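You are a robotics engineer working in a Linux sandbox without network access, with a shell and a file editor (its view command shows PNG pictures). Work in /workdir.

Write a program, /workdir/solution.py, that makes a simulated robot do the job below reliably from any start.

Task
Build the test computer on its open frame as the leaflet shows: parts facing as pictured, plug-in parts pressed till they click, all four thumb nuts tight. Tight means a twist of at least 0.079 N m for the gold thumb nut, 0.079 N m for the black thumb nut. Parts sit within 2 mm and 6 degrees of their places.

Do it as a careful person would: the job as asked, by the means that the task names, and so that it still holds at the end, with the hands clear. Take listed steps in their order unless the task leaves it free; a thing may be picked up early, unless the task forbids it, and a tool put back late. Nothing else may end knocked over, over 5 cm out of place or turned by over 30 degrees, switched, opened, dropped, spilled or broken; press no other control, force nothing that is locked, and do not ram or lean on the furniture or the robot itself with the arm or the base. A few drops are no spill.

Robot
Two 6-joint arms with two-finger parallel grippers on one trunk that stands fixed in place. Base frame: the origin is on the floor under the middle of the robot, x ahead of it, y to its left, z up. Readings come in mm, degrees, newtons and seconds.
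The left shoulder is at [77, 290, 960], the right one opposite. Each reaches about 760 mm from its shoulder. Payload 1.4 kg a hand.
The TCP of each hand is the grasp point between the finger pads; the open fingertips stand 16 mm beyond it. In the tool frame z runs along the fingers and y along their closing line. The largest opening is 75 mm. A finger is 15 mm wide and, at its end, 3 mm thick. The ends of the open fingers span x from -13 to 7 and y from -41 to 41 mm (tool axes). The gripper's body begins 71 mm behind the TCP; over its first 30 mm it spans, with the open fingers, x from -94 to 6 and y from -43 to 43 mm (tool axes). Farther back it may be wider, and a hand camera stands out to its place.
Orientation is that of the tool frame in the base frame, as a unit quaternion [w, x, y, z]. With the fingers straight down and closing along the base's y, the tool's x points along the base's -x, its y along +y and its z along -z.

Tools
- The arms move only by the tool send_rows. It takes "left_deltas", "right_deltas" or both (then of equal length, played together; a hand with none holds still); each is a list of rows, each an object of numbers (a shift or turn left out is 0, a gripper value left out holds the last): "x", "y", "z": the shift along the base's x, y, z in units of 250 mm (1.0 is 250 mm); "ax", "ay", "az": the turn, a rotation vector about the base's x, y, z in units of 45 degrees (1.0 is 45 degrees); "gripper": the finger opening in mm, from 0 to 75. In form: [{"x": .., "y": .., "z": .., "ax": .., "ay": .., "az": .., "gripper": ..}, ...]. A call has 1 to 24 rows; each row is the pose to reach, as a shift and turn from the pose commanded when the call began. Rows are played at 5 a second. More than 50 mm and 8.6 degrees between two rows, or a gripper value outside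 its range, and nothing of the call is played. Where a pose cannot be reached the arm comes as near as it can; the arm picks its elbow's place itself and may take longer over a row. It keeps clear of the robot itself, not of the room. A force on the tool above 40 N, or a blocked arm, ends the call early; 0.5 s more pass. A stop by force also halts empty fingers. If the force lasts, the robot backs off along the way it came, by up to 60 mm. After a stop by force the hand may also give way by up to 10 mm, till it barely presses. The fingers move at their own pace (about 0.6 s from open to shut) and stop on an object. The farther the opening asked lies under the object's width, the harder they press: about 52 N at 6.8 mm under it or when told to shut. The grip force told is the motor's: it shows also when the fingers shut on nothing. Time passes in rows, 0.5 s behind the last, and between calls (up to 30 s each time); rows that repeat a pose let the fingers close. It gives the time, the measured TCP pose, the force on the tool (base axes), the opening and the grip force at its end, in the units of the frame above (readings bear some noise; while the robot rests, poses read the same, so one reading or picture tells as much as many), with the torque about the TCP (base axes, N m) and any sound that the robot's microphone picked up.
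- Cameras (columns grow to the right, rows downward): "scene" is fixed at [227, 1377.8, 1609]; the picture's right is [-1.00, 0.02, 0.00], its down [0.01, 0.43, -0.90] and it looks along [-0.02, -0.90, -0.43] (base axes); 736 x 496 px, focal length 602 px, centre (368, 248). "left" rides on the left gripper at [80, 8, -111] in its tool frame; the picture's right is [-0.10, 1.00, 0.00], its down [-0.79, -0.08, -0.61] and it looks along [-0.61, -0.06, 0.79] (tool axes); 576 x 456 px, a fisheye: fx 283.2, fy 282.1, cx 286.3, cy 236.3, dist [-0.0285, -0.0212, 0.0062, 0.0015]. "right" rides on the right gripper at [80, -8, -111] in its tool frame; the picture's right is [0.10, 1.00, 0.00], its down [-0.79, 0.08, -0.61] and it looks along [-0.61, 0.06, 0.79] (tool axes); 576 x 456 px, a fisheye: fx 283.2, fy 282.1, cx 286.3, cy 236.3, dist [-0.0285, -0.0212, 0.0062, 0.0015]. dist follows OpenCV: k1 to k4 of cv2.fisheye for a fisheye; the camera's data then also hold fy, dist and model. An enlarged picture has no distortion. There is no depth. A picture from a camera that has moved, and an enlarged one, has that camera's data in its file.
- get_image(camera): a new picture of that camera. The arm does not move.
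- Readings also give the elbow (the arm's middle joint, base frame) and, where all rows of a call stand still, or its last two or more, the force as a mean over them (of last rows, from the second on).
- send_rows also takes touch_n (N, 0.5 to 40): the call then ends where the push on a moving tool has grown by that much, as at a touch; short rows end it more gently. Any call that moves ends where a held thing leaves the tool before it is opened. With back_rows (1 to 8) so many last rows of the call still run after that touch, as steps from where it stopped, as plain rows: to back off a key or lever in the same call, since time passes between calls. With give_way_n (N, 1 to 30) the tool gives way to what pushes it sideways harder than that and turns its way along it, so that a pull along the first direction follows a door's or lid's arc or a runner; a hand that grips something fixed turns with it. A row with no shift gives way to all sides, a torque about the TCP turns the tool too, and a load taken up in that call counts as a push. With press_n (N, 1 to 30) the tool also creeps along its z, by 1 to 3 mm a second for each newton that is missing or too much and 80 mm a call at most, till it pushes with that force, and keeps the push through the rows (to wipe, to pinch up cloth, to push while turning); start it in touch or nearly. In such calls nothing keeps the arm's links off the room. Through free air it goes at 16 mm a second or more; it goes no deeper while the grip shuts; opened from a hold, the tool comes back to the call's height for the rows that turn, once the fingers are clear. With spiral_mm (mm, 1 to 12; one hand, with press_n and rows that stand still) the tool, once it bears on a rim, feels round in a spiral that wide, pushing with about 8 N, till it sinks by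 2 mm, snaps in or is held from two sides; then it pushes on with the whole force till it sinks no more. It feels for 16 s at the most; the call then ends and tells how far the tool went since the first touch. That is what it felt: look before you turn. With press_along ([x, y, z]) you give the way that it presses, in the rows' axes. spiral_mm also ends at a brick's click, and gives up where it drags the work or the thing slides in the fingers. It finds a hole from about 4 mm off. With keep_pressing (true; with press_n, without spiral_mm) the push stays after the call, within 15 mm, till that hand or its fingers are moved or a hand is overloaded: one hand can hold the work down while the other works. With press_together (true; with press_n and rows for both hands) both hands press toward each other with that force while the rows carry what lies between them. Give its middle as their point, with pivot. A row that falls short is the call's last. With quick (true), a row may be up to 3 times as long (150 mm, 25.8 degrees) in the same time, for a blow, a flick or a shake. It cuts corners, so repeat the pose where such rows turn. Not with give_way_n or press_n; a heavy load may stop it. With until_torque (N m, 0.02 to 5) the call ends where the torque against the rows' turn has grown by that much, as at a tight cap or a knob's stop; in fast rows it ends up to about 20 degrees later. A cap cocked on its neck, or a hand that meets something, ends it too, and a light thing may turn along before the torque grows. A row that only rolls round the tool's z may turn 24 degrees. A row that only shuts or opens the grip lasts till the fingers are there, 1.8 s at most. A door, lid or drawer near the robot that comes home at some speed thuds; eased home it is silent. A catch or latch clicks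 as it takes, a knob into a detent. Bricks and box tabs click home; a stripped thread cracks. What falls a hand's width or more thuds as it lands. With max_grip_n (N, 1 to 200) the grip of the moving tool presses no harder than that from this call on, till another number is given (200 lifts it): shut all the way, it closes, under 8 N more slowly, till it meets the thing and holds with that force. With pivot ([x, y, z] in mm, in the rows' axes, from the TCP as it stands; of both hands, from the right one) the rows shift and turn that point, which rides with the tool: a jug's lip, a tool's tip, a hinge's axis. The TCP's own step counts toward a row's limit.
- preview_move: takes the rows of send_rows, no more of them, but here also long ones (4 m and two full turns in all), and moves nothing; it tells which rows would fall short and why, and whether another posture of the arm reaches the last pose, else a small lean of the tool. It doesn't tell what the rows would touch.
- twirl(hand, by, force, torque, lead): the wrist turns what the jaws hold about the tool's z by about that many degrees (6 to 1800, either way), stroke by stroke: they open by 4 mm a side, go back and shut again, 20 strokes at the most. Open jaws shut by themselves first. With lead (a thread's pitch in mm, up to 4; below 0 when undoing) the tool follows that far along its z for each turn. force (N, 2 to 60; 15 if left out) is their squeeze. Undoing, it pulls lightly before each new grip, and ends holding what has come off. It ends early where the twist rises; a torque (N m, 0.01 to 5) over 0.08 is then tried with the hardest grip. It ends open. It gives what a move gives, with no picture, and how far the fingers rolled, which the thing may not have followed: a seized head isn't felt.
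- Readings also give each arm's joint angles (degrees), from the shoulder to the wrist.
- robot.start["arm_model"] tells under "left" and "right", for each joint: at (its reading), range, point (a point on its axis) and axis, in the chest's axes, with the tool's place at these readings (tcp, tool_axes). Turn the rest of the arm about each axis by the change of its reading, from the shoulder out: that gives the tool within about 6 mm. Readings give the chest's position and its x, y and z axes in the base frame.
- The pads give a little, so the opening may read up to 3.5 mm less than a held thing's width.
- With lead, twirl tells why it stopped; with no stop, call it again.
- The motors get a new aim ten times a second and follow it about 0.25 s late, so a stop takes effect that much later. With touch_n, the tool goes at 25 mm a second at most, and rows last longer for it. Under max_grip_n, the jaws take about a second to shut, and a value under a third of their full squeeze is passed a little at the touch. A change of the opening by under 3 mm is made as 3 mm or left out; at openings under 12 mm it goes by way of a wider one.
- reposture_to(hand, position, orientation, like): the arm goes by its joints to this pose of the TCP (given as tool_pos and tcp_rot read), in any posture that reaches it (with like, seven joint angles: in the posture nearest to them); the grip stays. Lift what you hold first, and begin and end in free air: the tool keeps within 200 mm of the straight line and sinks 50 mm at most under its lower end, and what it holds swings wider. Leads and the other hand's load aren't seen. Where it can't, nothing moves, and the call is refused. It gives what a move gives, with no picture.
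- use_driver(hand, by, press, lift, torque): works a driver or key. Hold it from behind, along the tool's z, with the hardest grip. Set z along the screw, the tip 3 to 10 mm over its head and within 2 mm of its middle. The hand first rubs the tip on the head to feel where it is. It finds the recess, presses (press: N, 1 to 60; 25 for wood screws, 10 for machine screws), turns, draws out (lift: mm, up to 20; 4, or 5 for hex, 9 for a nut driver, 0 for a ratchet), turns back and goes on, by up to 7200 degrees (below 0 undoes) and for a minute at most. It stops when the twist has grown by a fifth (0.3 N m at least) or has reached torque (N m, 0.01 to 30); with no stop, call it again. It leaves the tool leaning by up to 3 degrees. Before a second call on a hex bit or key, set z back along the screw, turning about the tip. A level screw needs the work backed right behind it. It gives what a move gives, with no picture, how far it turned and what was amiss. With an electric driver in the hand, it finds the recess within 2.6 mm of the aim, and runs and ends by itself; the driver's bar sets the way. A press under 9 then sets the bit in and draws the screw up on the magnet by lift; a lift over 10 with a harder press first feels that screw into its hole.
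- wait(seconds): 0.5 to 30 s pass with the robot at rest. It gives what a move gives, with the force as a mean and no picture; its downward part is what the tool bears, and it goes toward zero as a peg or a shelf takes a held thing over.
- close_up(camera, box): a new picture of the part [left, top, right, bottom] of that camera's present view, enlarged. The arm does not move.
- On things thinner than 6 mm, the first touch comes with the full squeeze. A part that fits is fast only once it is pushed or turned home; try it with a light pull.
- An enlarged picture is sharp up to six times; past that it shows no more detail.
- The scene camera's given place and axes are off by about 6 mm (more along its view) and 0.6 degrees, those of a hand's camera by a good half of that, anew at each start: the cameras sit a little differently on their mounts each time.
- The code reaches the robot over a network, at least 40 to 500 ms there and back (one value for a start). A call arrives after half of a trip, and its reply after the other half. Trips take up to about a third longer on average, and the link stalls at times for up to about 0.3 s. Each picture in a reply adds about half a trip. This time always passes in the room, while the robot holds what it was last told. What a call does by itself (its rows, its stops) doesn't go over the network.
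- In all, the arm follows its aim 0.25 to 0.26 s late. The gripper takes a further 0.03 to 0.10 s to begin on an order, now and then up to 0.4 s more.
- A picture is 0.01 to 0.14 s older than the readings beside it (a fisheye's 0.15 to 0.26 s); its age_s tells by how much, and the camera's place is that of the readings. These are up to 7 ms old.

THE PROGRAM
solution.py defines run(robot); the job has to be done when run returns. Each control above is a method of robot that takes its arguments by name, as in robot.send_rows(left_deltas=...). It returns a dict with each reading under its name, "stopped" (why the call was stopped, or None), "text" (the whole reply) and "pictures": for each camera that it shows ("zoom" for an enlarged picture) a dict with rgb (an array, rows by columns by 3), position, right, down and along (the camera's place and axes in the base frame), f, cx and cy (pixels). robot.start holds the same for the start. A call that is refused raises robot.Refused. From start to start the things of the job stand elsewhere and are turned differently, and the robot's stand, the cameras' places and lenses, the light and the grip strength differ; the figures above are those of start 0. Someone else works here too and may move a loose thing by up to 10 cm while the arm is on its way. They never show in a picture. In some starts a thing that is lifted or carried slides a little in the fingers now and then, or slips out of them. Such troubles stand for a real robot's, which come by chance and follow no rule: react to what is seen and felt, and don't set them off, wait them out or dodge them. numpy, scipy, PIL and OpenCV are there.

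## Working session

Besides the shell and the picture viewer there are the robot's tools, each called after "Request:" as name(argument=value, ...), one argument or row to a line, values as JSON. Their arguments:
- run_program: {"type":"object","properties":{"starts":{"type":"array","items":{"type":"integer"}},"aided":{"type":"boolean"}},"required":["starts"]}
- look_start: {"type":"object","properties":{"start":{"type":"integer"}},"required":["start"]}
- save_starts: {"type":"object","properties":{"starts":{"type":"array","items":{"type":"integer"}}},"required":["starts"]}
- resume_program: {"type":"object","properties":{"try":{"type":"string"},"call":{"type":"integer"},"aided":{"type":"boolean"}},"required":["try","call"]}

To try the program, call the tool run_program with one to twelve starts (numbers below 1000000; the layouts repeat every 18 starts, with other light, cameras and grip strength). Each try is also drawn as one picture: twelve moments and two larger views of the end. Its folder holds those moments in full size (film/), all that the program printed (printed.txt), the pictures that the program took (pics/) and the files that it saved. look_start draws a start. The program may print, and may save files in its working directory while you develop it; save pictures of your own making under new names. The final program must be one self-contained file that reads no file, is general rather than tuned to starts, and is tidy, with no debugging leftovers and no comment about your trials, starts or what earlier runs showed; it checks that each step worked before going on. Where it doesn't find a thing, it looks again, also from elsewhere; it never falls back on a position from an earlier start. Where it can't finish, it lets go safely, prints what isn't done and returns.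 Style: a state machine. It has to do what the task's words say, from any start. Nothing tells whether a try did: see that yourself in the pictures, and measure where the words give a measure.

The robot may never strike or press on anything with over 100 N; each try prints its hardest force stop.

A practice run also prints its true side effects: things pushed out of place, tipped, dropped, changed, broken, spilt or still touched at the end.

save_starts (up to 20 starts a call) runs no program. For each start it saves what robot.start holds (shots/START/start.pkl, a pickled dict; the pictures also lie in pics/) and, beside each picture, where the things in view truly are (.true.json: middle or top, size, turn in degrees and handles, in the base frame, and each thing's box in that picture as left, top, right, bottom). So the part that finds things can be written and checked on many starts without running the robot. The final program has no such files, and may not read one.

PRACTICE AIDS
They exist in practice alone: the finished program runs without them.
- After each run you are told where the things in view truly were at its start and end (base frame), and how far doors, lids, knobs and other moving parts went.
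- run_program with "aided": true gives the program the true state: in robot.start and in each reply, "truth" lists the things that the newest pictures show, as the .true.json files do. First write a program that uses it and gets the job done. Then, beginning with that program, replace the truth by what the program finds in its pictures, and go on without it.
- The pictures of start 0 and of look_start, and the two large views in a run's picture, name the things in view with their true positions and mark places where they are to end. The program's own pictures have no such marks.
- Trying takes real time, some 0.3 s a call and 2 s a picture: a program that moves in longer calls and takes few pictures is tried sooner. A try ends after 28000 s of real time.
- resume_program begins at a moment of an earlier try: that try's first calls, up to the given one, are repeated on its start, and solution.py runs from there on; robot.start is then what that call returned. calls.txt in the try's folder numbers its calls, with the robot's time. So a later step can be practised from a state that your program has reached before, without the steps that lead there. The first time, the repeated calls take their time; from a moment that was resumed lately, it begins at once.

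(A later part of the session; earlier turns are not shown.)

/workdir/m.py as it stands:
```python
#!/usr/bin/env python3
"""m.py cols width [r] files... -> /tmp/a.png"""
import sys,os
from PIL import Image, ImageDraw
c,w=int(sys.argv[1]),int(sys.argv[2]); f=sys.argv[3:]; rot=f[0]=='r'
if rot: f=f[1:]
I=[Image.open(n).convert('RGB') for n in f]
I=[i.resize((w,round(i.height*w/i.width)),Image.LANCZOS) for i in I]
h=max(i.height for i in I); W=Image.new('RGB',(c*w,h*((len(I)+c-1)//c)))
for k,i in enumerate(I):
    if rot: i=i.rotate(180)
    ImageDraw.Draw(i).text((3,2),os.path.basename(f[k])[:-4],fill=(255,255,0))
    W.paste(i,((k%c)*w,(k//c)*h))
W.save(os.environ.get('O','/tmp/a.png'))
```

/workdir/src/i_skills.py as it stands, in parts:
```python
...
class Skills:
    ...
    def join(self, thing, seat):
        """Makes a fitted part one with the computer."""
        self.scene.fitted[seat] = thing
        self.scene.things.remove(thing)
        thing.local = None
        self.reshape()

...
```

```bash
cd /workdir; ls runs/067_start135 | grep -v -E '^(m[0-9]+\.jpg|ck[0-9]+\.(txt|pkl))' | head; python3 - <<'E'
import glob,re
for f in sorted(glob.glob('runs/06[3-7]_*/printed.txt')):
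    seqs=[];cur=None;start=None
    for l in open(f):
        if l.startswith('start nut'): start=l.split()[2]; cur=None
        if l.startswith('strokes'):
            if cur is None: cur=[]; seqs.append((start,l.split()[1:],cur))
        if l.startswith('stroke '):
            p=l.split(); cur.append((p[1][0],float(p[2]),float(p[3]),float(p[4])))
    for st,h,s in seqs:
        if not s: continue
        early=[x for x in s if x[1]<1750]
        tot=s[-1][1]
        print(f[5:17],st,' '.join(h),'| early max %.2f %.2f |'%(max([x[2] for x in early],default=0),max([x[3] for x in early],default=0)),'  '.join('%s%d %.2f %.2f'%x for x in s[-4:]))
E
```

```text
calls.txt
film
film.png
pics
printed.txt
solution.py
063_start20/ -120 left -1.0 230 | early max 0.83 0.04 | T1610 0.83 0.02  T1840 0.31 -0.02  T2070 1.52 0.18  T2140 1.52 0.11
063_start21/ -120 left -1.0 240 | early max 0.62 0.05 | T1680 0.41 -0.00  T1920 0.47 -0.01  T2160 1.54 0.17  T2230 1.81 0.20
063_start21/ -120 left -1.0 230 | early max 0.65 0.06 | T1610 0.65 -0.00  T1840 0.45 0.01  T2070 1.34 0.12  T2140 1.79 0.24
063_start21/ -120 left -1.0 230 | early max 0.77 0.04 | T1610 0.38 0.02  T1840 0.41 -0.04  T2070 2.21 0.27  T2140 1.58 0.18
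063_start21/ -120 left -1.0 230 | early max 0.59 0.05 | T1610 0.45 0.02  T1840 0.13 -0.01  T2070 1.97 0.22  T2140 1.16 0.10
064_start31/ -120 left -1.0 240 | early max 0.66 0.02 | T1680 0.06 -0.00  T1920 0.42 0.05  T2160 1.42 0.14  T2230 1.20 0.14
064_start31/ -120 left -1.0 230 | early max 0.83 0.04 | T1610 0.52 0.03  T1840 0.62 -0.04  T2070 1.40 0.17  T2140 1.63 0.15
064_start31/ -120 left -1.0 230 | early max 0.44 0.03 | T1610 0.37 -0.00  T1840 0.79 0.02  T2070 1.33 0.22  T2140 1.65 0.19
064_start31/ -120 left -1.0 230 | early max 0.37 0.04 | T1610 0.27 0.04  T1840 0.10 -0.05  T2070 1.87 0.23  T2140 1.54 0.16
064_start36/ -120 left -1.0 240 | early max 0.51 0.04 | T1680 -0.16 0.03  T1920 0.25 -0.01  T2160 1.26 0.12  T2230 1.25 0.17
064_start36/ -120 left -1.0 230 | early max 0.42 0.07 | T1610 0.42 0.01  T1840 0.25 0.02  T2070 1.26 0.08  T2140 1.70 0.21
064_start36/ -120 left -1.0 230 | early max 0.67 0.05 | T1610 0.15 -0.02  T1840 0.34 0.02  T2070 1.32 0.21  T2140 1.33 0.09
064_start36/ -120 left -1.0 230 | early max 0.47 -0.00 | T1610 0.09 -0.02  T1840 0.16 0.00  T2070 1.45 0.14  T2140 1.46 0.19
064_start37/ -120 left -1.0 240 | early max 1.07 0.06 | T1680 1.07 0.03  T1920 0.27 0.02  T2160 1.22 0.09  T2230 1.33 0.05
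064_start37/ -120 left -1.0 240 | early max 1.03 0.04 | T1680 0.41 0.02  T1920 0.57 0.03  T2160 1.44 0.15  T2230 1.78 0.09
064_start37/ -120 left -1.0 240 | early max 0.57 0.04 | T1680 0.33 0.04  T1920 0.79 0.02  T2160 1.75 0.19  T2230 1.30 0.09
064_start37/ -120 left -1.0 240 | early max 0.71 0.04 | T1680 0.50 0.04  T1920 0.64 0.00  T2160 1.80 0.17  T2230 1.95 0.20
064_start38/ -120 left -1.0 230 | early max 0.73 0.07 | T1840 0.47 0.04  T2070 0.50 0.04  T2300 1.16 0.09  T2370 1.34 0.11
064_start38/ -120 left -0.98 220 | early max 0.42 0.08 | T1760 0.49 -0.02  T1980 0.13 0.03  T2200 1.56 0.24  T2270 1.78 0.24
064_start38/ -120 left -0.94 140 | early max 0.60 0.12 | T1820 0.49 0.10  T1960 0.48 0.03  T2100 1.10 0.12  T2170 1.37 0.12
065_start39/ -120 left -1.0 240 | early max 0.70 0.05 | T1680 0.20 0.01  T1920 0.65 -0.02  T2160 1.40 0.15  T2230 1.93 0.16
065_start39/ -120 left -1.0 230 | early max 1.03 0.03 | T1610 0.68 0.00  T1840 0.64 0.02  T2070 1.27 0.06  T2140 1.63 0.16
065_start39/ -120 left -1.0 230 | early max 0.92 0.06 | T1610 0.35 0.01  T1840 0.23 -0.01  T2070 1.90 0.16  T2140 1.73 0.20
065_start39/ -120 left -1.0 230 | early max 0.89 0.05 | T1840 0.52 0.01  T2070 0.76 -0.00  T2300 1.70 0.13  T2370 1.57 0.14
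065_start40/ -120 left -1.0 230 | early max 0.60 0.04 | T1610 0.28 0.04  T1840 0.33 0.00  T2070 1.68 0.14  T2140 1.28 0.13
065_start40/ -120 left -1.0 230 | early max 0.70 0.05 | T1610 0.68 0.01  T1840 0.55 0.03  T2070 1.02 0.11  T2140 2.09 0.20
065_start40/ -120 left -1.0 230 | early max 0.81 0.05 | T1610 0.42 0.01  T1840 0.50 0.02  T2070 1.87 0.22  T2140 1.86 0.18
065_start40/ -120 left -0.98 220 | early max 0.46 0.06 | T1760 0.46 -0.01  T1980 0.31 0.08  T2200 1.31 0.22  T2270 1.38 0.16
065_start41/ -120 left -1.0 230 | early max 0.56 0.01 | T1610 0.56 0.01  T1840 0.34 0.03  T2070 1.76 0.20  T2140 1.53 0.17
065_start41/ -120 left -1.0 230 | early max 0.64 0.04 | T1840 0.62 -0.03  T2070 1.01 0.04  T2300 1.43 0.08  T2370 1.34 0.18
065_start41/ -120 left -1.0 230 | early max 0.45 0.04 | T1610 0.45 0.00  T1840 0.54 0.02  T2070 1.43 0.11  T2140 1.81 0.18
065_start41/ -120 left -0.98 220 | early max 0.52 0.04 | T1760 0.27 0.03  T1980 0.14 0.04  T2200 1.75 0.25  T2270 1.64 0.26
065_start42/ -120 left -1.0 240 | early max 0.93 0.05 | T1680 0.46 0.03  T1920 0.18 0.02  T2160 1.88 0.22  T2230 2.36 0.23
065_start42/ -110 left -1.0 240 | early max 0.64 0.04 | T1920 0.56 0.02  T2160 1.04 0.09  T2400 1.46 0.10  T2470 1.33 0.15
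065_start42/ -120 left -1.0 230 | early max 0.40 0.04 | T1840 -0.04 0.04  T2070 0.42 -0.01  T2300 1.72 0.28  T2370 2.12 0.29
065_start42/ -120 left -0.98 230 | early max 0.44 0.08 | T2070 1.55 0.12  T2140 0.37 -0.04  T2370 1.50 0.21  T2440 1.62 0.20
065_start43/ -120 left -1.0 240 | early max 0.75 0.05 | T2160 1.23 0.09  T2230 1.15 0.10  T2470 1.36 0.15  T2540 1.34 0.14
065_start43/ -120 left -1.0 240 | early max 0.65 0.03 | T1680 0.43 -0.01  T1920 0.53 0.03  T2160 2.12 0.29  T2230 1.91 0.24
065_start43/ -120 left -1.0 240 | early max 0.94 0.05 | T1680 0.54 0.05  T1920 0.79 0.00  T2160 1.65 0.19  T2230 1.45 0.24
065_start43/ -120 left -1.0 240 | early max 0.74 0.03 | T1680 0.44 0.02  T1920 0.71 0.05  T2160 1.78 0.26  T2230 2.37 0.25
065_start44/ -120 left -1.0 240 | early max 0.62 0.03 | T1680 0.42 0.01  T1920 -0.06 0.02  T2160 1.39 0.15  T2230 1.35 0.15
065_start44/ -120 left -0.98 230 | early max 0.37 0.04 | T1610 0.37 0.00  T1840 0.22 -0.03  T2070 1.44 0.17  T2140 0.96 0.17
065_start46/ -120 left -1.0 240 | early max 0.79 0.02 | T1680 0.69 0.01  T1920 0.88 0.03  T2160 1.75 0.15  T2230 1.56 0.12
065_start46/ -120 right -0.98 220 | early max 0.39 0.05 | T1760 0.41 0.06  T1980 0.30 0.07  T2200 1.45 0.22  T2270 1.43 0.19
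065_start46/ -120 left -1.0 230 | early max 0.82 0.05 | T1610 0.44 0.00  T1840 0.34 0.00  T2070 2.01 0.32  T2140 1.93 0.23
065_start46/ -120 left -1.0 230 | early max 0.60 0.02 | T1610 0.60 0.01  T1840 0.41 -0.02  T2070 1.83 0.16  T2140 1.33 0.11
065_start47/ -120 right -0.98 230 | early max 0.56 0.04 | T1610 0.25 0.03  T1840 0.67 0.03  T2070 0.99 0.11  T2140 1.54 0.18
065_start47/ -120 right -1.0 240 | early max 0.73 0.03 | T1920 0.43 -0.02  T2160 0.81 0.06  T2400 1.53 0.17  T2470 1.56 0.18
065_start47/ -120 left -1.0 230 | early max 0.51 0.04 | T1610 0.41 0.02  T1840 0.29 0.01  T2070 1.85 0.24  T2140 1.32 0.09
065_start47/ -120 right -0.98 230 | early max 0.71 0.04 | T1610 0.34 0.00  T1840 0.35 0.06  T2070 1.40 0.16  T2140 2.23 0.24
065_start50/ -120 left -1.0 240 | early max 0.56 0.04 | T1680 0.56 0.04  T1920 0.23 0.01  T2160 1.16 0.16  T2230 1.51 0.17
065_start50/ -120 left -1.0 240 | early max 0.35 0.06 | T1680 0.21 0.02  T1920 0.46 0.02  T2160 1.04 0.11  T2230 0.92 0.14
065_start50/ -120 left -1.0 230 | early max 0.35 0.04 | T1610 0.31 0.02  T1840 0.04 -0.01  T2070 0.90 0.16  T2140 1.81 0.26
065_start50/ -100 left -1.0 230 | early max 0.63 0.07 | T1840 0.15 0.02  T2070 1.05 0.09  T2300 1.17 0.08  T2370 1.00 0.15
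065_start56/ -120 left -1.0 230 | early max 0.60 0.06 | T1840 0.44 0.02  T2070 0.90 0.07  T2300 2.43 0.29  T2370 2.24 0.26
065_start56/ -120 left -0.98 220 | early max 0.57 0.08 | T1760 0.47 0.07  T1980 0.41 0.00  T2200 1.41 0.25  T2270 1.32 0.12
065_start56/ -120 left -0.94 150 | early max 0.85 0.07 | T1800 0.52 0.05  T1950 0.48 0.03  T2100 1.33 0.11  T2170 1.79 0.19
065_start81/ -100 left -0.77 130 | early max 0.92 0.15 | T2090 1.23 0.08  T2160 0.80 0.08  F2290 0.07 -0.00  T2360 1.17 0.09
065_start81/ -120 left -1.0 230 | early max 0.71 0.06 | T1610 0.34 0.02  T1840 0.52 -0.02  T2070 1.01 0.12  T2140 1.96 0.26
065_start81/ -110 left -0.87 140 | early max 1.04 0.14 | T1890 0.45 -0.07  T2030 0.74 -0.01  F2170 0.16 -0.03  T2240 1.46 0.20
065_start81/ -120 left -1.0 230 | early max 0.54 0.05 | T2070 1.79 0.25  T2140 1.12 0.09  T2370 1.43 0.15  T2440 1.46 0.11
065_start87/ -120 left -1.0 240 | early max 0.54 0.04 | T1680 0.42 0.03  T1920 0.27 0.03  T2160 1.71 0.28  T2230 1.76 0.28
065_start87/ -120 left -1.0 230 | early max 0.49 0.05 | T1610 0.35 -0.02  T1840 0.63 -0.03  T2070 1.23 0.16  T2140 1.60 0.14
065_start87/ -120 left -1.0 230 | early max 0.70 0.06 | T1610 0.11 0.02  T1840 0.40 0.03  T2070 1.66 0.13  T2140 1.54 0.15
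065_start87/ -120 right -0.98 230 | early max 0.78 0.08 | T1610 0.78 -0.01  T1840 0.19 0.03  T2070 1.90 0.27  T2140 1.99 0.15
066_start109 -120 left -1.0 240 | early max 0.56 0.05 | T1680 0.29 0.05  T1920 0.38 -0.02  T2160 1.58 0.15  T2230 1.32 0.09
066_start109 -120 left -1.0 240 | early max 0.74 0.05 | T2160 1.17 0.12  T2230 0.97 0.05  T2470 1.61 0.17  T2540 1.40 0.14
066_start109 -120 left -1.0 240 | early max 0.56 0.05 | T1680 0.56 -0.02  T1920 0.58 0.01  T2160 1.83 0.22  T2230 2.02 0.24
066_start109 -110 left -1.0 240 | early max 0.46 0.02 | T1680 0.14 0.01  T1920 0.17 0.02  T2160 2.01 0.35  T2230 1.71 0.24
066_start110 -120 left -1.0 230 | early max 0.54 0.05 | T1840 0.44 0.05  T2070 0.36 0.03  T2300 2.01 0.22  T2370 2.28 0.28
066_start110 -120 left -0.98 220 | early max 0.32 0.09 | T1760 0.37 -0.01  T1980 0.30 0.01  T2200 1.67 0.21  T2270 1.64 0.22
066_start110 -120 left -0.94 150 | early max 0.28 0.09 | T1800 0.29 0.10  T1950 0.61 0.07  T2100 1.47 0.17  F2170 -0.03 0.02
066_start111 -120 left -1.0 240 | early max 0.62 0.05 | T1680 0.62 0.02  T1920 0.28 0.02  T2160 1.59 0.13  T2230 1.47 0.08
066_start111 -120 left -1.0 230 | early max 0.88 0.04 | T1610 0.88 0.01  T1840 0.62 0.02  T2070 1.56 0.16  T2140 1.43 0.07
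066_start111 -120 left -1.0 230 | early max 0.85 0.05 | T1610 0.85 0.05  T1840 0.47 0.05  T2070 1.77 0.22  T2140 1.61 0.19
066_start111 -120 left -1.0 230 | early max 0.55 0.03 | T1610 0.50 0.03  T1840 0.37 0.05  T2070 1.49 0.23  T2140 2.06 0.24
066_start114 -120 left -1.0 240 | early max 0.68 0.05 | T1680 0.29 0.01  T1920 0.48 0.03  T2160 1.20 0.11  T2230 1.51 0.10
066_start114 -120 left -1.0 240 | early max 0.84 0.06 | T1680 0.41 0.02  T1920 0.64 0.04  T2160 1.16 0.12  T2230 1.64 0.09
066_start114 -120 left -1.0 230 | early max 0.84 0.02 | T1610 0.77 0.01  T1840 0.74 0.01  T2070 1.89 0.20  T2140 1.51 0.12
066_start114 -120 left -0.98 230 | early max 0.47 0.04 | T1610 0.41 0.04  T1840 0.61 -0.02  T2070 1.30 0.09  T2140 1.79 0.22
066_start115 -120 left -1.0 240 | early max 0.74 0.05 | T1680 0.30 -0.04  T1920 0.53 0.01  T2160 2.05 0.22  T2230 1.96 0.21
066_start115 -120 left -1.0 240 | early max 0.66 0.02 | T1680 0.57 0.02  T1920 0.32 0.02  T2160 1.77 0.21  T2230 1.45 0.17
066_start115 -120 left -1.0 230 | early max 0.85 0.03 | T1840 0.43 0.03  T2070 0.46 0.04  T2300 2.11 0.24  T2370 1.99 0.31
066_start115 -120 left -1.0 230 | early max 0.54 0.04 | T1610 0.22 -0.03  T1840 0.09 0.03  T2070 1.17 0.10  T2140 1.57 0.22
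066_start116 -120 left -1.0 240 | early max 0.87 0.04 | T1680 0.87 0.04  T1920 0.36 0.01  T2160 1.79 0.15  T2230 2.08 0.21
066_start116 -120 left -0.98 230 | early max 0.65 0.04 | T1610 0.62 -0.04  T1840 0.66 -0.01  T2070 1.26 0.16  T2140 1.37 0.11
066_start116 -100 left -0.98 230 | early max 0.58 0.03 | T2070 1.41 0.10  T2140 0.08 -0.02  T2370 1.93 0.22  F2440 -0.17 0.01
066_start116 -110 right -0.98 220 | early max 0.61 0.07 | T2200 1.40 0.13  T2270 0.06 -0.07  T2490 1.44 0.16  T2560 1.87 0.21
066_start117 -100 left -0.77 130 | early max 0.96 0.13 | T1820 -0.24 -0.01  T1950 0.43 0.04  T2080 1.39 0.08  T2150 1.44 0.10
066_start117 -120 left -1.0 230 | early max 0.53 0.03 | T1840 0.24 0.03  T2070 -0.03 -0.00  T2300 1.62 0.14  T2370 1.19 0.15
066_start117 -110 left -0.87 140 | early max 0.90 0.16 | F2240 0.02 -0.04  T2310 0.75 0.01  F2450 -0.08 -0.01  T2520 1.20 0.11
066_start117 -120 left -1.0 230 | early max 0.73 0.04 | T1610 0.63 0.04  T1840 0.35 0.04  T2070 1.20 0.15  T2140 1.20 0.07
066_start120 -120 left -1.0 240 | early max 0.57 0.08 | T1680 0.57 0.00  T1920 0.92 -0.00  T2160 1.27 0.07  T2230 1.59 0.09
066_start120 -120 left -1.0 240 | early max 0.73 0.03 | T1680 0.42 0.03  T1920 0.66 0.02  T2160 2.00 0.18  T2230 1.84 0.15
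066_start120 -120 left -1.0 240 | early max 0.98 0.03 | T1680 0.17 0.00  T1920 0.63 0.01  T2160 1.99 0.24  T2230 2.07 0.29
066_start120 -120 left -1.0 230 | early max 0.74 0.04 | T1610 0.38 0.02  T1840 0.28 0.03  T2070 1.76 0.28  T2140 1.27 0.12
066_start121 -120 left -1.0 240 | early max 0.78 0.03 | T1680 0.19 0.01  T1920 0.87 0.02  T2160 1.34 0.13  T2230 1.44 0.12
066_start121 -120 left -1.0 230 | early max 0.59 0.06 | T1610 0.59 0.03  T1840 0.57 -0.00  T2070 1.15 0.07  T2140 1.90 0.25
066_start121 -120 left -1.0 230 | early max 0.54 0.04 | T1610 0.54 0.02  T1840 0.39 0.01  T2070 1.58 0.17  T2140 1.57 0.21
066_start121 -120 left -1.0 230 | early max 0.95 0.05 | T1610 0.39 0.01  T1840 0.32 0.03  T2070 1.50 0.24  T2140 1.10 0.11
066_start124 -70 left -0.77 110 | early max 0.89 0.17 | T1940 0.79 0.01  T2050 0.62 0.08  T2160 1.75 0.16  T2230 1.71 0.19
066_start124 -120 left -0.77 160 | early max 0.58 0.05 | T1770 0.37 0.06  T2000 0.20 -0.00  T2230 1.01 0.16  T2300 1.49 0.16
066_start124 -70 left -0.77 120 | early max 0.71 0.14 | T1920 0.62 0.01  T2040 0.39 0.01  T2160 1.36 0.10  T2230 1.02 0.13
066_start124 -100 left -0.98 230 | early max 0.38 0.05 | T1610 0.15 0.04  T1840 0.04 0.02  T2070 1.23 0.12  T2140 1.82 0.26
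066_start125 -120 left -0.98 230 | early max 0.50 0.07 | T1610 0.47 -0.00  T1840 0.16 -0.05  T2070 1.26 0.16  T2140 1.92 0.32
066_start125 -100 left -1.0 230 | early max 0.84 0.05 | T1610 0.84 0.03  T1840 0.68 0.03  T2070 1.22 0.11  T2140 2.57 0.31
066_start125 -110 left -1.0 230 | early max 0.56 0.04 | T1610 0.23 0.02  T1840 0.55 0.02  T2070 1.53 0.14  T2140 1.98 0.31
066_start125 -120 right -0.98 230 | early max 0.47 0.06 | T1610 0.25 0.05  T1840 0.60 -0.04  T2070 1.89 0.23  T2140 2.28 0.31
067_start126 -120 left -1.0 240 | early max 0.73 0.06 | T1680 0.22 0.01  T1920 0.18 -0.05  T2160 2.40 0.22  T2230 1.70 0.25
067_start126 -120 left -1.0 230 | early max 0.76 0.08 | T1610 0.61 0.03  T1840 0.71 0.05  T2070 1.46 0.09  T2140 1.94 0.26
067_start126 -110 left -1.0 230 | early max 0.52 0.05 | T1610 0.12 -0.01  T1840 0.42 -0.01  T2070 1.56 0.17  T2140 0.91 0.10
067_start126 -120 left -1.0 230 | early max 0.44 0.05 | T1610 0.34 -0.00  T1840 0.44 0.03  T2070 1.52 0.15  T2140 2.04 0.17
067_start128 -120 left -1.0 230 | early max 0.59 0.03 | T1840 0.17 0.05  T2070 0.96 0.09  T2300 1.37 0.12  T2370 1.26 0.10
067_start128 -120 left -0.98 220 | early max 0.43 0.10 | T1760 0.42 0.00  T1980 0.06 0.03  T2200 1.32 0.16  T2270 1.50 0.18
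067_start128 -120 left -0.94 140 | early max 0.74 0.08 | T1820 0.50 0.06  T1960 0.56 0.01  T2100 2.23 0.26  T2170 1.88 0.20
067_start128 -50 left -0.77 120 | early max 0.72 0.14 | T2040 0.68 0.04  T2160 0.29 0.15  T2280 1.67 0.17  F2350 0.03 0.02
067_start129 -120 left -1.0 240 | early max 0.53 0.04 | T1680 0.39 -0.01  T1920 0.45 0.04  T2160 1.29 0.11  T2230 1.42 0.14
067_start129 -120 left -1.0 230 | early max 0.85 0.06 | T1840 0.73 0.01  T2070 0.42 -0.02  T2300 1.31 0.11  T2370 1.48 0.16
067_start129 -120 left -1.0 230 | early max 0.88 0.02 | T1610 0.52 -0.01  T1840 0.70 0.02  T2070 1.94 0.29  T2140 2.53 0.29
067_start129 -120 left -0.98 220 | early max 0.49 0.08 | T1760 0.18 0.06  T1980 0.33 0.06  T2200 1.60 0.17  T2270 1.62 0.14
067_start130 -120 left -1.0 230 | early max 0.87 0.05 | T1840 0.42 0.04  T2070 1.09 0.08  T2300 1.42 0.18  T2370 1.34 0.23
067_start130 -120 right -1.0 230 | early max 0.78 0.05 | T1610 0.27 0.02  T1840 0.40 -0.00  T2070 1.31 0.13  T2140 1.94 0.21
067_start130 -120 left -1.0 230 | early max 0.70 0.05 | T1610 0.70 -0.01  T1840 0.44 0.04  T2070 1.72 0.15  T2140 1.92 0.23
067_start130 -120 left -0.98 220 | early max 0.67 0.05 | T1760 0.47 -0.01  T1980 0.28 0.00  T2200 1.56 0.23  F2270 0.01 -0.04
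067_start131 -120 left -1.0 230 | early max 0.64 0.07 | T1610 0.50 0.07  T1840 0.23 0.02  T2070 1.36 0.11  T2140 1.61 0.15
067_start131 -120 left -1.0 230 | early max 0.80 0.04 | T1610 0.53 0.01  T1840 0.12 -0.01  T2070 1.31 0.04  T2140 1.50 0.19
067_start131 -120 left -1.0 230 | early max 0.72 0.02 | T1610 0.32 0.02  T1840 0.65 0.02  T2070 1.73 0.12  T2140 1.79 0.19
067_start131 -120 left -0.98 220 | early max 0.36 0.06 | T1760 0.08 -0.01  T1980 0.25 0.10  T2200 1.47 0.25  T2270 1.59 0.32
067_start134 -120 left -1.0 230 | early max 0.85 0.05 | T1610 0.77 0.05  T1840 0.46 0.01  T2070 1.61 0.13  T2140 1.60 0.12
067_start134 -120 left -0.98 230 | early max 0.54 0.06 | T1610 0.53 -0.03  T1840 0.71 0.02  T2070 1.12 0.12  T2140 1.45 0.13
067_start134 -100 left -0.98 230 | early max 0.43 0.06 | T1610 0.12 0.01  T1840 0.30 0.01  T2070 0.86 0.11  T2140 2.09 0.28
067_start134 -120 right -0.98 220 | early max 0.42 0.05 | T1760 0.40 0.03  T1980 0.27 0.03  T2200 1.14 0.14  F2270 0.06 0.02
067_start135 -110 left -0.77 130 | early max 1.12 0.16 | T790 0.77 0.13  T920 0.76 0.03  T1050 0.87 0.13  T1120 1.12 0.12
067_start135 -120 left -1.0 230 | early max 0.74 0.04 | T1840 0.41 0.04  T2070 1.08 0.03  T2300 1.66 0.20  T2370 1.54 0.15
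067_start135 -110 left -0.87 140 | early max 0.92 0.15 | T1890 0.54 0.07  T2030 0.69 0.05  T2170 1.36 0.15  T2240 1.15 0.20
067_start135 -120 left -1.0 230 | early max 0.45 0.04 | T1610 0.45 0.01  T1840 0.58 0.02  T2070 1.62 0.19  T2140 1.38 0.13
067_start136 -120 left -1.0 240 | early max 0.71 0.05 | T1680 0.45 0.00  T1920 0.81 -0.01  T2160 1.42 0.15  T2230 1.58 0.10
067_start136 -120 right -0.98 220 | early max 0.55 0.05 | T1760 0.35 0.04  T1980 0.32 0.02  T2200 1.59 0.15  T2270 1.34 0.16
067_start136 -120 left -1.0 230 | early max 0.86 0.05 | T1610 0.69 0.02  T1840 0.51 -0.01  T2070 1.97 0.25  T2140 1.79 0.19
067_start136 -70 left -1.0 230 | early max 0.92 0.06 | T1840 0.81 0.05  T2070 0.39 0.05  T2300 1.94 0.25  T2370 2.11 0.21
067_start140 -110 left -1.0 240 | early max 0.68 0.04 | T1680 0.18 0.02  T1920 0.77 0.04  T2160 1.62 0.11  T2230 0.92 0.11
067_start140 -120 left -1.0 240 | early max 0.78 0.04 | T1680 0.34 0.03  T1920 0.22 0.04  T2160 1.16 0.16  T2230 1.17 0.11
067_start140 -120 left -1.0 240 | early max 0.42 0.04 | T1680 0.29 -0.01  T1920 0.30 0.01  T2160 1.70 0.18  T2230 1.83 0.23
067_start140 -120 left -1.0 240 | early max 0.69 0.04 | T1680 0.69 0.02  T1920 0.42 0.01  T2160 1.83 0.20  T2230 2.01 0.22
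067_start141 -120 left -1.0 240 | early max 0.85 0.04 | T1680 0.57 0.04  T1920 0.16 0.01  T2160 2.11 0.23  T2230 2.23 0.25
067_start141 -110 left -1.0 230 | early max 0.65 0.06 | T1610 0.11 0.06  T1840 0.15 0.01  T2070 1.25 0.04  T2140 2.09 0.20
067_start141 -120 left -1.0 230 | early max 0.55 0.03 | T1610 0.07 0.03  T1840 0.73 0.01  T2070 1.80 0.23  T2140 1.90 0.19
067_start141 -120 right -0.98 230 | early max 0.54 0.08 | T1610 0.28 0.08  T1840 0.38 0.11  T2070 1.55 0.30  T2140 1.18 0.14
067_start142 -90 left -0.77 110 | early max 0.88 0.18 | F5370 0.08 -0.02  T5440 0.81 0.04  F5550 -0.00 -0.00  T5620 1.25 0.08
067_start142 -120 left -0.94 170 | early max 0.60 0.09 | T1870 -0.09 0.02  T2040 0.59 -0.01  T2210 1.79 0.23  T2280 1.67 0.18
067_start142 -120 left -0.98 230 | early max 0.48 0.06 | T1610 0.22 0.01  T1840 0.52 0.02  T2070 0.99 0.11  T2140 1.77 0.23
067_start142 -110 left -1.0 230 | early max 0.48 0.02 | T1610 0.48 0.01  T1840 0.01 -0.01  T2070 1.15 0.23  T2140 1.68 0.20
```

```bash
cd /workdir; cat src/f_arm.py
```

```text
# ---------------------------------------------------------------------- arms

SHUT_TIPS = oblong((-5.9, 6.6), (-2.8, 2.8), TIP)


class Trouble(Exception):
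    """A step did not go as it should."""


class Ear:
    """Counts the push fits that have clicked home and not popped out again, and keeps where a hand was at the last pop."""

    def __init__(self):
        self.clicks, self.popped = 0, None


class Arm:
    """One arm. Poses given to it are true ones: it allows for calibration, friction, load and soft joints."""

    STIFFNESS = np.array([80.0, 80.0, 80.0, 10.0, 10.0, 10.0]) * 1000 * np.pi / 180
    LAG = np.array([0.25, 0.75, 0.6, 0.55, 0.45, 0.33])
    RUN_UP = np.array([0.35, 0.8, 0.8, 0.8, 0.7, 0.7])
    PACE = np.array([0.2, 0.12, 0.12, 0.16, 0.2, 1.0])

    def __init__(self, robot, side, belief, ear):
        self.robot, self.side, self.chain, self.ear = robot, side, Chain(side), ear
        self.posture, self.clicked = Posture(np.zeros(6), np.zeros(6)), False
        self.note(robot.start)
        self.aim = self.posture.q.copy()
        self.lens = View(robot.start["pictures"][side])
        self.calibration = Calibration(self.chain, inverse(self.chain.tool(self.aim)) @ self.lens.read, belief)
        self.leads = np.array([-self.LAG, self.LAG])
        self.resting = self.chain.joints(pose((350, 430 * self.chain.mirror, 1000), hand_axes(10 * self.chain.mirror, 8)))
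        self.goal, self.load, self.gain, self.oriented, self.watching = self.aim.copy(), None, np.ones(3), False, False

    @property
    def tool(self):
        return self.calibration.tool(self.posture)

    @property
    def eye(self):
        return self.calibration.eye(self.posture)

    def note(self, reply):
        w, x, y, z = reply[self.side + "_tcp_rot"]
        self.posture.q = self.chain.joints(pose(reply[self.side + "_tool_pos"], Rotation.from_quat((x, y, z, w)).as_matrix()))
        self.opening, self.force = reply[self.side + "_gripper_width"], np.array(reply[self.side + "_ft_force"])
        self.moment = np.array(reply[self.side + "_moment"])
        self.reply, self.heard = reply, " ".join(line for line in reply["text"].splitlines() if line.startswith("heard"))
        for sound in re.findall("click|snap|pop", self.heard):
            self.clicked = sound != "pop"
            self.ear.clicks += 1 if self.clicked else -1
            self.ear.popped = self.ear.popped if self.clicked else self.tool[:3, 3]

    def picture(self, box=None):
        """A picture, or an enlarged part of one, taken while the arm is at rest."""
        for _ in range(4):
            if box is None:
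                picture = self.robot.get_image(camera=self.side)["pictures"][self.side]
            else:
                picture = self.robot.close_up(camera=self.side, box=[float(edge) for edge in box])["pictures"]["zoom"]
            view, before = View(picture, gain=self.gain), self.posture.q
            self.posture.q = self.chain.joints(view.read @ inverse(self.calibration.mount))
            if np.abs(self.posture.q - before).max() < 0.4:
                break
            trace("swinging", self.posture.q - before)
        self.calibration.wander(1.0)
        view.eye = self.eye
        return view

    def yielding(self, q, force, point):
        """Degrees that the joints give way to a force at a point in the tool frame."""
        points, hinges, tool = self.chain.links(q)
        return (np.cross(apply(tool, point) - points, force) * hinges).sum(1) / self.STIFFNESS

    def command(self, q, way):
        """The joint command under which the arm stops at q when it comes from a given side."""
        aim = q + self.leads.mean(0) + way * (self.leads[1] - self.leads[0]) / 2
        if self.load is not None:
            aim = aim + self.yielding(q, UP * self.load.kind.weight, apply(self.load.local, self.load.kind.centre))
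        return aim

    def play(self, aims, opening=None, **options):
        """Sends joint commands as rows."""
        aims = [np.clip(aim, np.maximum(JOINT_LOW, (-180, -180, LEAST_BEND - 6.0, -180, -180, -180)) + 0.1, JOINT_HIGH - 0.1) for aim in aims]
        longest = np.array([46.0, 8.2]) * (3 if options.get("quick") else 1)
        tools = [self.chain.tool(aim) for aim in (self.aim, *aims)]
        counts = [math.floor((gap(a, b) / longest).max()) + 1 for a, b in zip(tools, tools[1:])]
        aims = [aim for a, b, count in zip([self.aim, *aims], aims, counts) for aim in np.linspace(a, b, count + 1)[1:]]
        while aims:
            part, aims, start = aims[:24], aims[24:], self.chain.tool(self.aim)
            steps = [np.r_[(tool[:3, 3] - start[:3, 3]) / 250, turn_of(tool[:3, :3] @ start[:3, :3].T) / 45]
                     for tool in map(self.chain.tool, part)]
            rows = [dict(zip(("x", "y", "z", "ax", "ay", "az"), map(float, step))) for step in steps]
            if opening is not None:
                rows[0]["gripper"] = opening
            self.note(self.robot.send_rows(**{self.side + "_deltas": rows}, **options))
            self.calibration.wander(np.abs(part[-1] - self.aim).max())
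            for aim in part:
                self.posture.trend = np.clip(self.posture.trend + (aim - self.aim) / self.LAG, -1, 1)
                self.aim = aim
            if self.reply["stopped"] or "out of reach" in self.reply["text"]:
                reason = self.reply["stopped"] or "out of reach"
                self.relax()
                raise Trouble(f"the {self.side} arm was stopped: {reason}")

    def relax(self):
        """Makes the present pose the commanded one."""
        self.aim, self.goal = self.posture.q.copy(), self.posture.q.copy()
        self.restate()

    def restate(self):
        """Names the commanded pose outright, since rows only ever add to it."""
        tool = self.chain.tool(self.aim)
        x, y, z, w = Rotation.from_matrix(tool[:3, :3]).as_quat()
        self.note(self.robot.reposture_to(hand=self.side, position=tool[:3, 3].tolist(), orientation=[w, x, y, z]))

    def timed(self, aims, speed):
        """Rows along a string of commands, of so many millimetres at most, that go gently at the ends and near full stretch."""
        aims = np.array([self.aim, *aims])
        shares = np.linspace(0, 1, 9)[1:, None]
        fine = np.vstack([aims[:1], *(a + shares * (b - a) for a, b in zip(aims, aims[1:]))])
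        tools = [self.chain.tool(q) for q in fine]
        steps = np.c_[[gap(a, b) for a, b in zip(tools, tools[1:])], np.abs(np.diff(fine, axis=0))]
        limits = np.r_[speed, min(7.5, speed / 3), np.maximum(speed * self.PACE, 1.5)]
        stretched = steps[:, 4] / np.interp(fine[1:, 2], (30, 55), (1.1, 5.0))
        clock = np.cumsum(np.r_[0.0, np.maximum((steps / limits).max(1), stretched) + 1e-9])
        count = math.ceil(clock[-1]) + 2
        pace = np.minimum(np.minimum(np.arange(1, count + 1), np.arange(count, 0, -1)), 3.0)
        pace = np.full(count, 1.0) if count < 5 else pace
        while clock[-1] * pace.max() / pace.sum() > 1.0:
            pace = np.insert(pace, len(pace) // 2, pace.max())
        moments = np.cumsum(pace) / pace.sum() * clock[-1]
        rows = np.stack([np.interp(moments, clock, joint) for joint in fine.T], 1)
        return [*rows, rows[-1]]

    def commands(self, path):
        """Commands for a string of joint positions, each leading in the direction in which the joint moves."""
        aims, way, last = [], self.posture.trend, self.goal
        for q in path:
            way = np.clip(way + (q - last) / 0.1, -1, 1)
            aims.append(self.command(q, way))
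            last = q
        return aims

    def follow(self, path, speed=40.0):
        rows = self.timed(self.commands(path), speed)
        self.play(rows + rows[-1:] * 2 * (speed > 20))
        self.goal = path[-1]

    def line(self, start, end):
        """Joint positions along the straight way between two poses."""
        count = math.ceil(max(gap(start, end)) / 8) + 1
        return [self.reaching(blend(start, end, share)) for share in np.linspace(0, 1, count + 1)[1:]]

    def reaching(self, tool, way=np.zeros(6)):
        """The joint position for a pose. Where the arm is too short, the hand leans out about its own or its load's foot."""
        def leaning(angle):
            return self.calibration.exact(turned_about(tool, foot, turn(angle * axis)), way)

        def spare(angle):
            q = leaning(angle)
            return min(q[2] - LEAST_BEND, JOINT_HIGH[3] - 1.0 - q[3])

        points = apply(tool, SHUT_TIPS if self.load is None else apply(self.load.local, self.load.shape.corners))
        foot, axis = points[points[:, 2] < points[:, 2].min() + 4.0].mean(0), unit(np.cross(tool[:3, 3] - self.chain.base, UP))
        most = np.clip(lean(tool) - 114.0, 0.0, 30.0)
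        return within_range(leaning(brentq(spare, 0.0, most, xtol=0.02) if spare(0.0) < 0 < spare(most) else 0.0))

    def slide(self, tool, speed=12.0):
        self.follow(self.line(self.tool, tool), speed)

    def approach(self, tool, back):
        """Comes to a pose from a little way back, with every joint running up from a known side."""
        start = within_range(self.calibration.exact(shifted(tool, back)))
        step = self.reaching(tool) - start
        way = np.where(np.abs(step) > 0.15, np.sign(step), (1, 1, 1, 1, 1, self.chain.mirror))
        q = self.reaching(tool, way)
        behind = q - way * np.maximum(np.abs(step), self.RUN_UP)
        first, second, last = self.command(behind, -way), self.command(behind, way), self.command(q, way)
        count = max(4, math.ceil(norm(back) / 6))
        rows = self.timed([first], 15.0) + [second + (last - second) * share for share in np.linspace(0, 1, count + 1)]
        self.play([*rows, last])
        self.goal = q
        if (self.tool - tool)[:3, 3] @ unit(back) < 2.5:
            self.learn_leads(q, (way > 0).astype(int))

    def learn_leads(self, q, side):
        effect = self.chain.jacobian(q) * np.repeat((1.0, 2.5), 3)[:, None]
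        miss = np.clip(np.linalg.solve(effect.T @ effect + 0.8 * np.eye(6), effect.T @ effect @ (q - self.posture.q)), -1, 1)
        self.leads[side, np.arange(6)] += 0.5 * miss
        self.leads[1 - side, np.arange(6)] += 0.2 * miss
        self.leads = np.clip(self.leads, [-2.4 * self.LAG, 0 * self.LAG], [0 * self.LAG, 2.4 * self.LAG])

    def strength(self, q, point, way=-UP):
        """The hardest push at a point in the tool frame that the soft joints can keep up."""
        give = self.yielding(q, 20.0 * way, point)
        far, wide = gap(self.chain.tool(q), self.chain.tool(q + give))
        return 20.0 * min(112.0 / far, 18.5 / wide, 9.7 / abs(give[1]))

    def push(self, tool, force, point, rows=5):
        """Aims at a pose and leans toward it with a force that acts at a point in the tool frame."""
        q = self.calibration.exact(tool)
        aim = self.command(q, np.zeros(6)) + self.yielding(q, force, point)
        far, wide = gap(self.chain.tool(self.aim), self.chain.tool(aim))
        rows = max(rows, math.ceil(max(far / 30, wide / 5)))
        self.play([self.aim + (aim - self.aim) * share for share in (*np.linspace(0, 1, rows + 1)[1:], 1.0)])
        self.goal = self.posture.q.copy()

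    def thrust(self, tool, force, point):
        """Raises a push for a moment to more than the arm can keep up."""
        q = self.calibration.exact(tool)
        top = self.command(q, np.zeros(6)) + self.yielding(q, force, point)
        far, wide = gap(self.chain.tool(self.aim), self.chain.tool(top))
        rise = np.linspace(self.aim, top, math.ceil(max(far / 130, wide / 23)) + 1)
        self.play([*rise[1:], top, top, *rise[-2::-1], self.aim], quick=True)
        self.goal = self.posture.q.copy()

    def haul(self, path, force, point):
        """Moves along joint positions against a force."""
        forces = np.broadcast_to(force, (len(path), 3))
        aims = [aim + self.yielding(q, load, point) for aim, q, load in zip(self.commands(path), path, forces)]
        self.play(self.timed(aims, 6.0))
        self.goal = self.posture.q.copy()

    def stir(self, tool, radius, force, point):
        """Presses down at a pose while going round it in ever smaller circles."""
        angles = np.radians(np.arange(0, 22 * 50, 50))
        ways = np.c_[np.cos(angles), np.sin(angles), 0 * angles]
        sizes = np.linspace(1.0, 0.25, len(ways))
        path = [self.calibration.exact(shifted(tool, radius * size * way)) for size, way in zip(sizes, ways)]
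        forces = [force * (0.25 * size * np.cross(UP, way) - UP) for size, way in zip(sizes, ways)]
        aims = [aim + self.yielding(q, load, point) for aim, q, load in zip(self.commands(path), path, forces)]
        q = self.calibration.exact(tool)
        self.play([*aims, *[self.command(q, np.zeros(6)) + self.yielding(q, -force * UP, point)] * 2])
        self.goal = self.posture.q.copy()

    def spin(self, tool, angle, step, force=np.zeros(3), middle=None, opening=None):
        """Turns the hand from a pose about a vertical axis, by so many degrees a row, after setting the fingers."""
        count, middle = math.ceil(abs(angle) / step), tool[:3, 3] if middle is None else middle
        shares = np.r_[0.5, np.arange(1.5, count + 1), count + 1] / (count + 1)
        path = [self.calibration.exact(turned_about(tool, middle, rz(angle * share))) for share in shares]
        aims = [aim + self.yielding(q, force, np.zeros(3)) for aim, q in zip(self.commands(path), path)]
        self.play([self.aim] * (opening is not None) + [*aims, aims[-1]], opening, quick=step > 7)
        self.goal = path[-1]

    def holds(self, width):
        """Whether the shut fingers stand far enough apart to have a thing of some width between them."""
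        return self.opening > max(0.85 * width - 1.5, width - 7.0)

    def grip(self, opening):
        for _ in range(3):
            self.note(self.robot.send_rows(**{self.side + "_deltas": [{"gripper": float(np.clip(opening, 0, 75))}] * 2}))
            if not self.reply["stopped"]:
                return
            self.relax()


def drawn_in(q):
    """Joint positions with an overstretched elbow bent a little, without turning the hand."""
    short = np.maximum(LEAST_BEND - q[..., 2:3], 0.0)
    return q + short * (0, 0, 1, -1, 0, 0) + np.minimum(short, LEAST_BEND - STRAIGHT) / 2 * (0, -1, 0, 1, 0, 0)


def within_range(q):
    """The nearest joint position that the arm can take."""
    return np.clip(drawn_in(q), JOINT_LOW, JOINT_HIGH)
```

```bash
cd /workdir; n=$(grep -n "^tipped" runs/067_start129/printed.txt | head -1 | cut -d: -f1); sed -n "$n,+95p" runs/067_start129/printed.txt | cut -c1-170
```

```text
tipped [ 2.8  -7.6  -1.16] [ 0.3 -0.7  6.1]
322 meas fan           ok  q0.78 s0.75 c0.80 n372 su0.9 tw[-1.8  0.7 -0.6  0.4 -2.2  0.1] @[ 424.7 -241.8  783.4]
choose fan pick right 18.63 38.4 [ 0.04  0.01 -1.  ] [ 424.77 -241.9   783.56]
== checkpoint 1134 pick fan t=2641 real=3928
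323 meas fan           ok  q0.74 s0.72 c0.76 n492 su0.8 tw[ 0.1  0.1  0.2 -0.1  0.4  0. ] @[ 424.9 -241.8  783.7]
324 meas fan           ok  q0.71 s0.73 c0.69 n496 su1.2 tw[ 0.  -0.7 -0.1 -0.2  0.2  0. ] @[ 424.9 -242.5  783.6]
close_on miss [0.35 0.24 1.31]
close_on miss [-0.59 -0.96 -0.35]
gripped 24.3 25.0
choose fan hand_over left 17.1 41.0 [ 0.07 -0.51 -0.86] [467.8   32.25 944.01]
== checkpoint 1143 hand_over fan t=2665 real=3953
325 meas fan           ok  q0.62 s0.69 c0.56 n341 su1.5 tw[-0.6 -0.6 -0.3 -1.1  1.3 -0.7] @[467.6  30.6 944.4]
swinging [ 0.05  0.22 -0.43  0.26  0.04 -0.04]
326 meas fan           ok  q0.86 s0.84 c0.88 n301 su1.1 tw[ 0.8 -1.4  0.1  0.4 -0.4  0.3] @[468.5  29.3 944.6]
327 meas fan           ok  q0.81 s0.85 c0.78 n397 su1.9 tw[-1.2  0.1 -1.3 -0.1  0.2  0.1] @[466.7  29.9 942.9]
close_on miss [-0.54 -0.48 -1.14]
close_on miss [-0.25  1.33  1.42]
close_on miss [-1.64 -0.12  0.41]
gripped 24.0 25.0
choose fan deliver left 1.53 38.4 [-0.01 -0.   -1.  ] [465.64 163.39 838.  ]
== checkpoint 1160 deliver fan t=2714 real=4008
328 meas frame         ok  q0.68 s0.65 c0.71 n240 su4.3 tw[-1.2  1.1 -3.5 -0.1  0.4  0.3] @[481.4 157.1 736.5]
329 meas fan           ok  q0.72 s0.68 c0.76 n388 su0.5 tw[ 0.   0.  -0.4  0.3 -0.   0.1] @[473.  155.5 914.6]
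330 meas frame         ok  q0.65 s0.61 c0.69 n250 su2.8 tw[-1.3  1.  -2.   0.   0.3  0.1] @[481.5 157.4 737.9]
331 meas fan           ok  q0.68 s0.64 c0.73 n403 su0.4 tw[ 0.  -0.  -0.1  0.1 -0.   0. ] @[481.6 148.9 916.9]
332 meas frame*        ok  q0.68 s0.64 c0.73 n240 su2.1 tw[ 1.7  2.7 -1.1 -0.1  0.   0.3] @[484.9 159.  738.8]
333 meas fan*          ok  q0.74 s0.72 c0.76 n404 su0.4 tw[-0.1  1.6  0.1  2.6  0.1  0.3] @[483.2 149.5 914.4]
hover [ 21.16 -18.36] 75.39 79.09 [-1.53  5.55  2.98  0.29 -1.31  0.05]
Trouble in 'deliver': the fan is caught on its way down
== checkpoint 1169 recover fan t=2739 real=4058
334 meas fan           ok  q0.75 s0.72 c0.79 n369 su0.1 tw[ 0.  0.  0.  0. -0.  0.] @[483.2 149.8 914.4]
choose fan deliver left 1.4 38.4 [-0.   -0.06 -1.  ] [467.51 166.8  837.73]
== checkpoint 1174 deliver fan t=2744 real=4072
335 meas frame         ok  q0.65 s0.61 c0.69 n245 su5.2 tw[-1.1 -2.8 -0.5 -0.2  0.1 -0.3] @[483.8 156.3 739.3]
336 meas fan           ok  q0.68 s0.61 c0.76 n394 su1.0 tw[-0.   0.2  0.1  0.4 -0.   0. ] @[474.6 161.7 915.4]
337 meas frame         ok  q0.68 s0.64 c0.73 n240 su2.2 tw[-1.3 -0.5 -1.6  0.1  0.2 -0.1] @[483.2 158.3 738.1]
338 meas fan           ok  q0.72 s0.66 c0.77 n393 su0.8 tw[ 0.   0.2  0.1  0.3 -0.   0. ] @[477.4 156.4 915.8]
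339 meas frame         ok  q0.63 s0.56 c0.72 n236 su5.2 tw[ 1.3  1.6 -0.9  0.3 -0.1  0.1] @[486.2 160.5 738.8]
340 meas fan*          ok  q0.76 s0.75 c0.78 n394 su0.3 tw[-0.   1.3  0.3  2.1  0.   0.2] @[477.9 155.8 913.6]
hover [ 14.6  -10.91] 74.76 77.98 [-1.07  4.91  4.02 -2.06 -0.95 -0.12]
Trouble in 'deliver': the fan is caught on its way down
== checkpoint 1182 recover fan t=2766 real=4120
341 meas fan           ok  q0.76 s0.73 c0.80 n364 su0.1 tw[-0.  0.  0. -0.  0. -0.] @[477.9 155.7 913.7]
choose fan hand_over right 19.45 41.0 [ 0.75  0.44 -0.49] [467.8   32.25 944.01]
== checkpoint 1187 hand_over fan t=2772 real=4141
342 meas fan           ok  q0.79 s0.89 c0.70 n428 su0.4 tw[ 0.1  0.  -0.1  0.  -0.1  0. ] @[468.9  31.8 943.5]
343 meas fan           ok  q0.63 s0.73 c0.54 n208 su1.1 tw[-0.3  0.3 -2.3 -0.7  0.7 -0.3] @[468.5  32.1 941.3]
344 meas fan           ok  q0.57 s0.75 c0.43 n312 su1.0 tw[ 0.5 -0.4  0.7 -0.  -0.1 -0.1] @[469.5  31.8 943.4]
close_on miss [1.67 2.35 0.9 ]
close_on miss [-0.42 -0.83 -0.67]
gripped 24.3 25.0
choose fan deliver right 6.59 38.4 [ 0.    0.26 -0.97] [ 450. -310.  780.]
== checkpoint 1202 deliver fan t=2816 real=4201
== checkpoint 1202 put_down fan t=2816 real=4201
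345 meas fan           ok  q0.60 s0.79 c0.46 n369 su0.6 tw[-0.1 -0.5 -0.3  0.1  0.2  0.1] @[ 450.4 -309.9  803.3]
choose fan pick right 18.6 38.4 [-0.    0.26 -0.97] [ 450.1  -308.92  780.  ]
== checkpoint 1210 pick fan t=2837 real=4233
346 meas fan           ok  q0.87 s0.87 c0.86 n284 su0.8 tw[ 0.2  0.4  1.2 -0.3 -0.  -0.2] @[ 450.3 -308.5  781.2]
347 meas fan           ok  q0.63 s0.77 c0.52 n400 su1.3 tw[ 0.4 -0.5 -0.3  0.1  0.6 -0. ] @[ 450.5 -309.2  780.2]
close_on miss [-0.67 -1.21 -0.12]
gripped 24.3 25.0
choose fan hand_over left 16.78 41.0 [ 0.07 -0.51 -0.86] [467.8   32.25 944.01]
== checkpoint 1218 hand_over fan t=2860 real=4258
348 meas fan           ok  q0.52 s0.73 c0.37 n306 su0.6 tw[-0.2 -0.3 -0.2 -0.   0.5  0.1] @[467.8  31.  943. ]
349 meas fan           ok  q0.89 s0.88 c0.89 n300 su1.0 tw[-0.1 -0.5  0.3  0.5 -0.4  0.8] @[467.8  30.5 943.3]
350 meas fan           ok  q0.78 s0.85 c0.72 n425 su1.2 tw[-0.8  0.  -0.5 -0.   0.1  0.1] @[466.8  30.8 942.5]
close_on miss [-0.41 -2.88 -1.96]
close_on miss [ 1.17 -0.11  0.56]
gripped 24.0 25.0
choose fan deliver left 1.49 38.4 [-0.01 -0.   -1.  ] [467.37 165.99 837.59]
== checkpoint 1233 deliver fan t=2905 real=4310
351 meas frame         ok  q0.67 s0.63 c0.71 n258 su3.7 tw[-3.2 -1.7 -3.6 -0.2  0.6 -0.1] @[481.  156.8 736.1]
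352 meas fan*          ok  q0.70 s0.65 c0.76 n395 su1.2 tw[ 0.6 -0.4 -5.8 -0.4  0.2 -0.1] @[483.9 158.  916.8]
353 meas frame         ok  q0.68 s0.63 c0.72 n258 su1.7 tw[-1.4  0.1 -1.5 -0.   0.3  0.1] @[483.  158.4 738.1]
354 meas fan           ok  q0.66 s0.59 c0.74 n418 su0.4 tw[-0.  -0.  -0.2  0.1 -0.  -0.1] @[483.8 149.4 917.1]
355 meas frame         ok  q0.64 s0.57 c0.72 n258 su4.7 tw[ 1.1  1.1 -1.   0.2 -0.1  0.2] @[485.9 159.7 738.5]
356 meas fan           ok  q0.69 s0.64 c0.74 n412 su0.5 tw[-0.   0.1 -0.   0.1 -0.  -0.1] @[484.3 149.8 916.1]
hover [ 22.5  -18.68] 75.81 82.83 [-1.65  5.03  4.25 -0.72 -1.84 -0.15]
Trouble in 'deliver': the fan is caught on its way down
== checkpoint 1242 recover fan t=2929 real=4357
357 meas fan           ok  q0.69 s0.64 c0.74 n379 su0.7 tw[-0.1  0.1 -0.1  0.2 -0.  -0.1] @[484.1 150.  915.7]
choose fan deliver left 1.59 38.4 [-0.    0.01 -1.  ] [467.38 165.73 837.38]
== checkpoint 1247 deliver fan t=2934 real=4371
358 meas frame         ok  q0.68 s0.63 c0.72 n250 su3.1 tw[-1.1 -1.1 -0.2 -0.1  0.2 -0.1] @[483.6 157.1 739.2]
359 meas fan           ok  q0.72 s0.64 c0.80 n409 su1.3 tw[-0.   0.2 -0.2  0.5  0.1  0.1] @[483.1 156.1 916.5]
360 meas frame         ok  q0.67 s0.63 c0.72 n256 su1.6 tw[-1.5 -0.  -1.3  0.   0.2 -0. ] @[483.  158.2 738.2]
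361 meas fan           ok  q0.68 s0.63 c0.74 n409 su0.8 tw[-0.   0.1 -0.1  0.2  0.   0. ] @[483.9 151.9 916.8]
362 meas frame         ok  q0.64 s0.58 c0.70 n245 su3.4 tw[ 0.9  0.9 -0.7  0.1 -0.   0.1] @[485.7 159.2 738.7]
363 meas fan           ok  q0.67 s0.59 c0.76 n398 su1.0 tw[-0.1  0.2 -0.   0.3  0.  -0. ] @[483.5 151.9 915.1]
hover [ 21.86 -16.38] 74.99 81.77 [-1.6   5.82  2.71  0.16 -2.08 -0.18]
Trouble in 'deliver': the fan is caught on its way down
== checkpoint 1255 recover fan t=2956 real=4417
364 meas fan           ok  q0.67 s0.61 c0.74 n372 su1.3 tw[-0.1  0.2 -0.   0.4  0.  -0. ] @[483.5 151.7 914.8]
choose fan hand_over right 19.39 41.0 [ 0.55  0.58 -0.59] [466.74  32.2  958.28]
== checkpoint 1260 hand_over fan t=2960 real=4437
365 meas fan           ok  q0.72 s0.76 c0.68 n363 su1.6 tw[ 0.2  0.3 -0.1  0.4 -0.1  0.2] @[469.2  30.  955.8]
```

```bash
cd /workdir; ./m.py 3 480 runs/067_start129/m328.jpg runs/067_start129/m329.jpg runs/067_start129/m331.jpg runs/067_start129/m333.jpg runs/067_start129/m334.jpg runs/067_start129/m352.jpg; sed -n 1160,1170p runs/067_start129/calls.txt | cut -c1-250; grep -n "def way" -B1 -A62 src/h_plan.py
```

```text
1160 2713.6 s send_rows
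1161 2719.9 s send_rows
1162 2722.2 s send_rows
1163 2722.4 s close_up
1164 2727.2 s send_rows
1165 2730.1 s send_rows
1166 2734.8 s send_rows
1167 2735.1 s close_up
1168 2738.7 s send_rows
1169 2738.9 s close_up
1170 2741.2 s send_rows
544-
545:    def way(self, arm, q):
546-        """Joint positions that lead to q: up, across and down."""
547-        relief = self.scene.relief()
548-        for aside, height in itertools.product((0, 60, 130), BENCH_TOP + np.r_[40:160:20, 160:330:35]):
549-            rise, fall = self.lifted(arm, arm.goal, height, aside), self.lifted(arm, q, height, aside)
550-            for between in ([], [arm.resting]):
551-                stops = [rise[-1], *between, fall[-1]]
552-                if (not between or height > BENCH_TOP + 220) and all(self.passes(arm, a, b, relief) for a, b in zip(stops, stops[1:])):
553-                    return rise[1:] + between + fall[::-1]
554-        raise Trouble(f"no free way for the {arm.side} arm")
```

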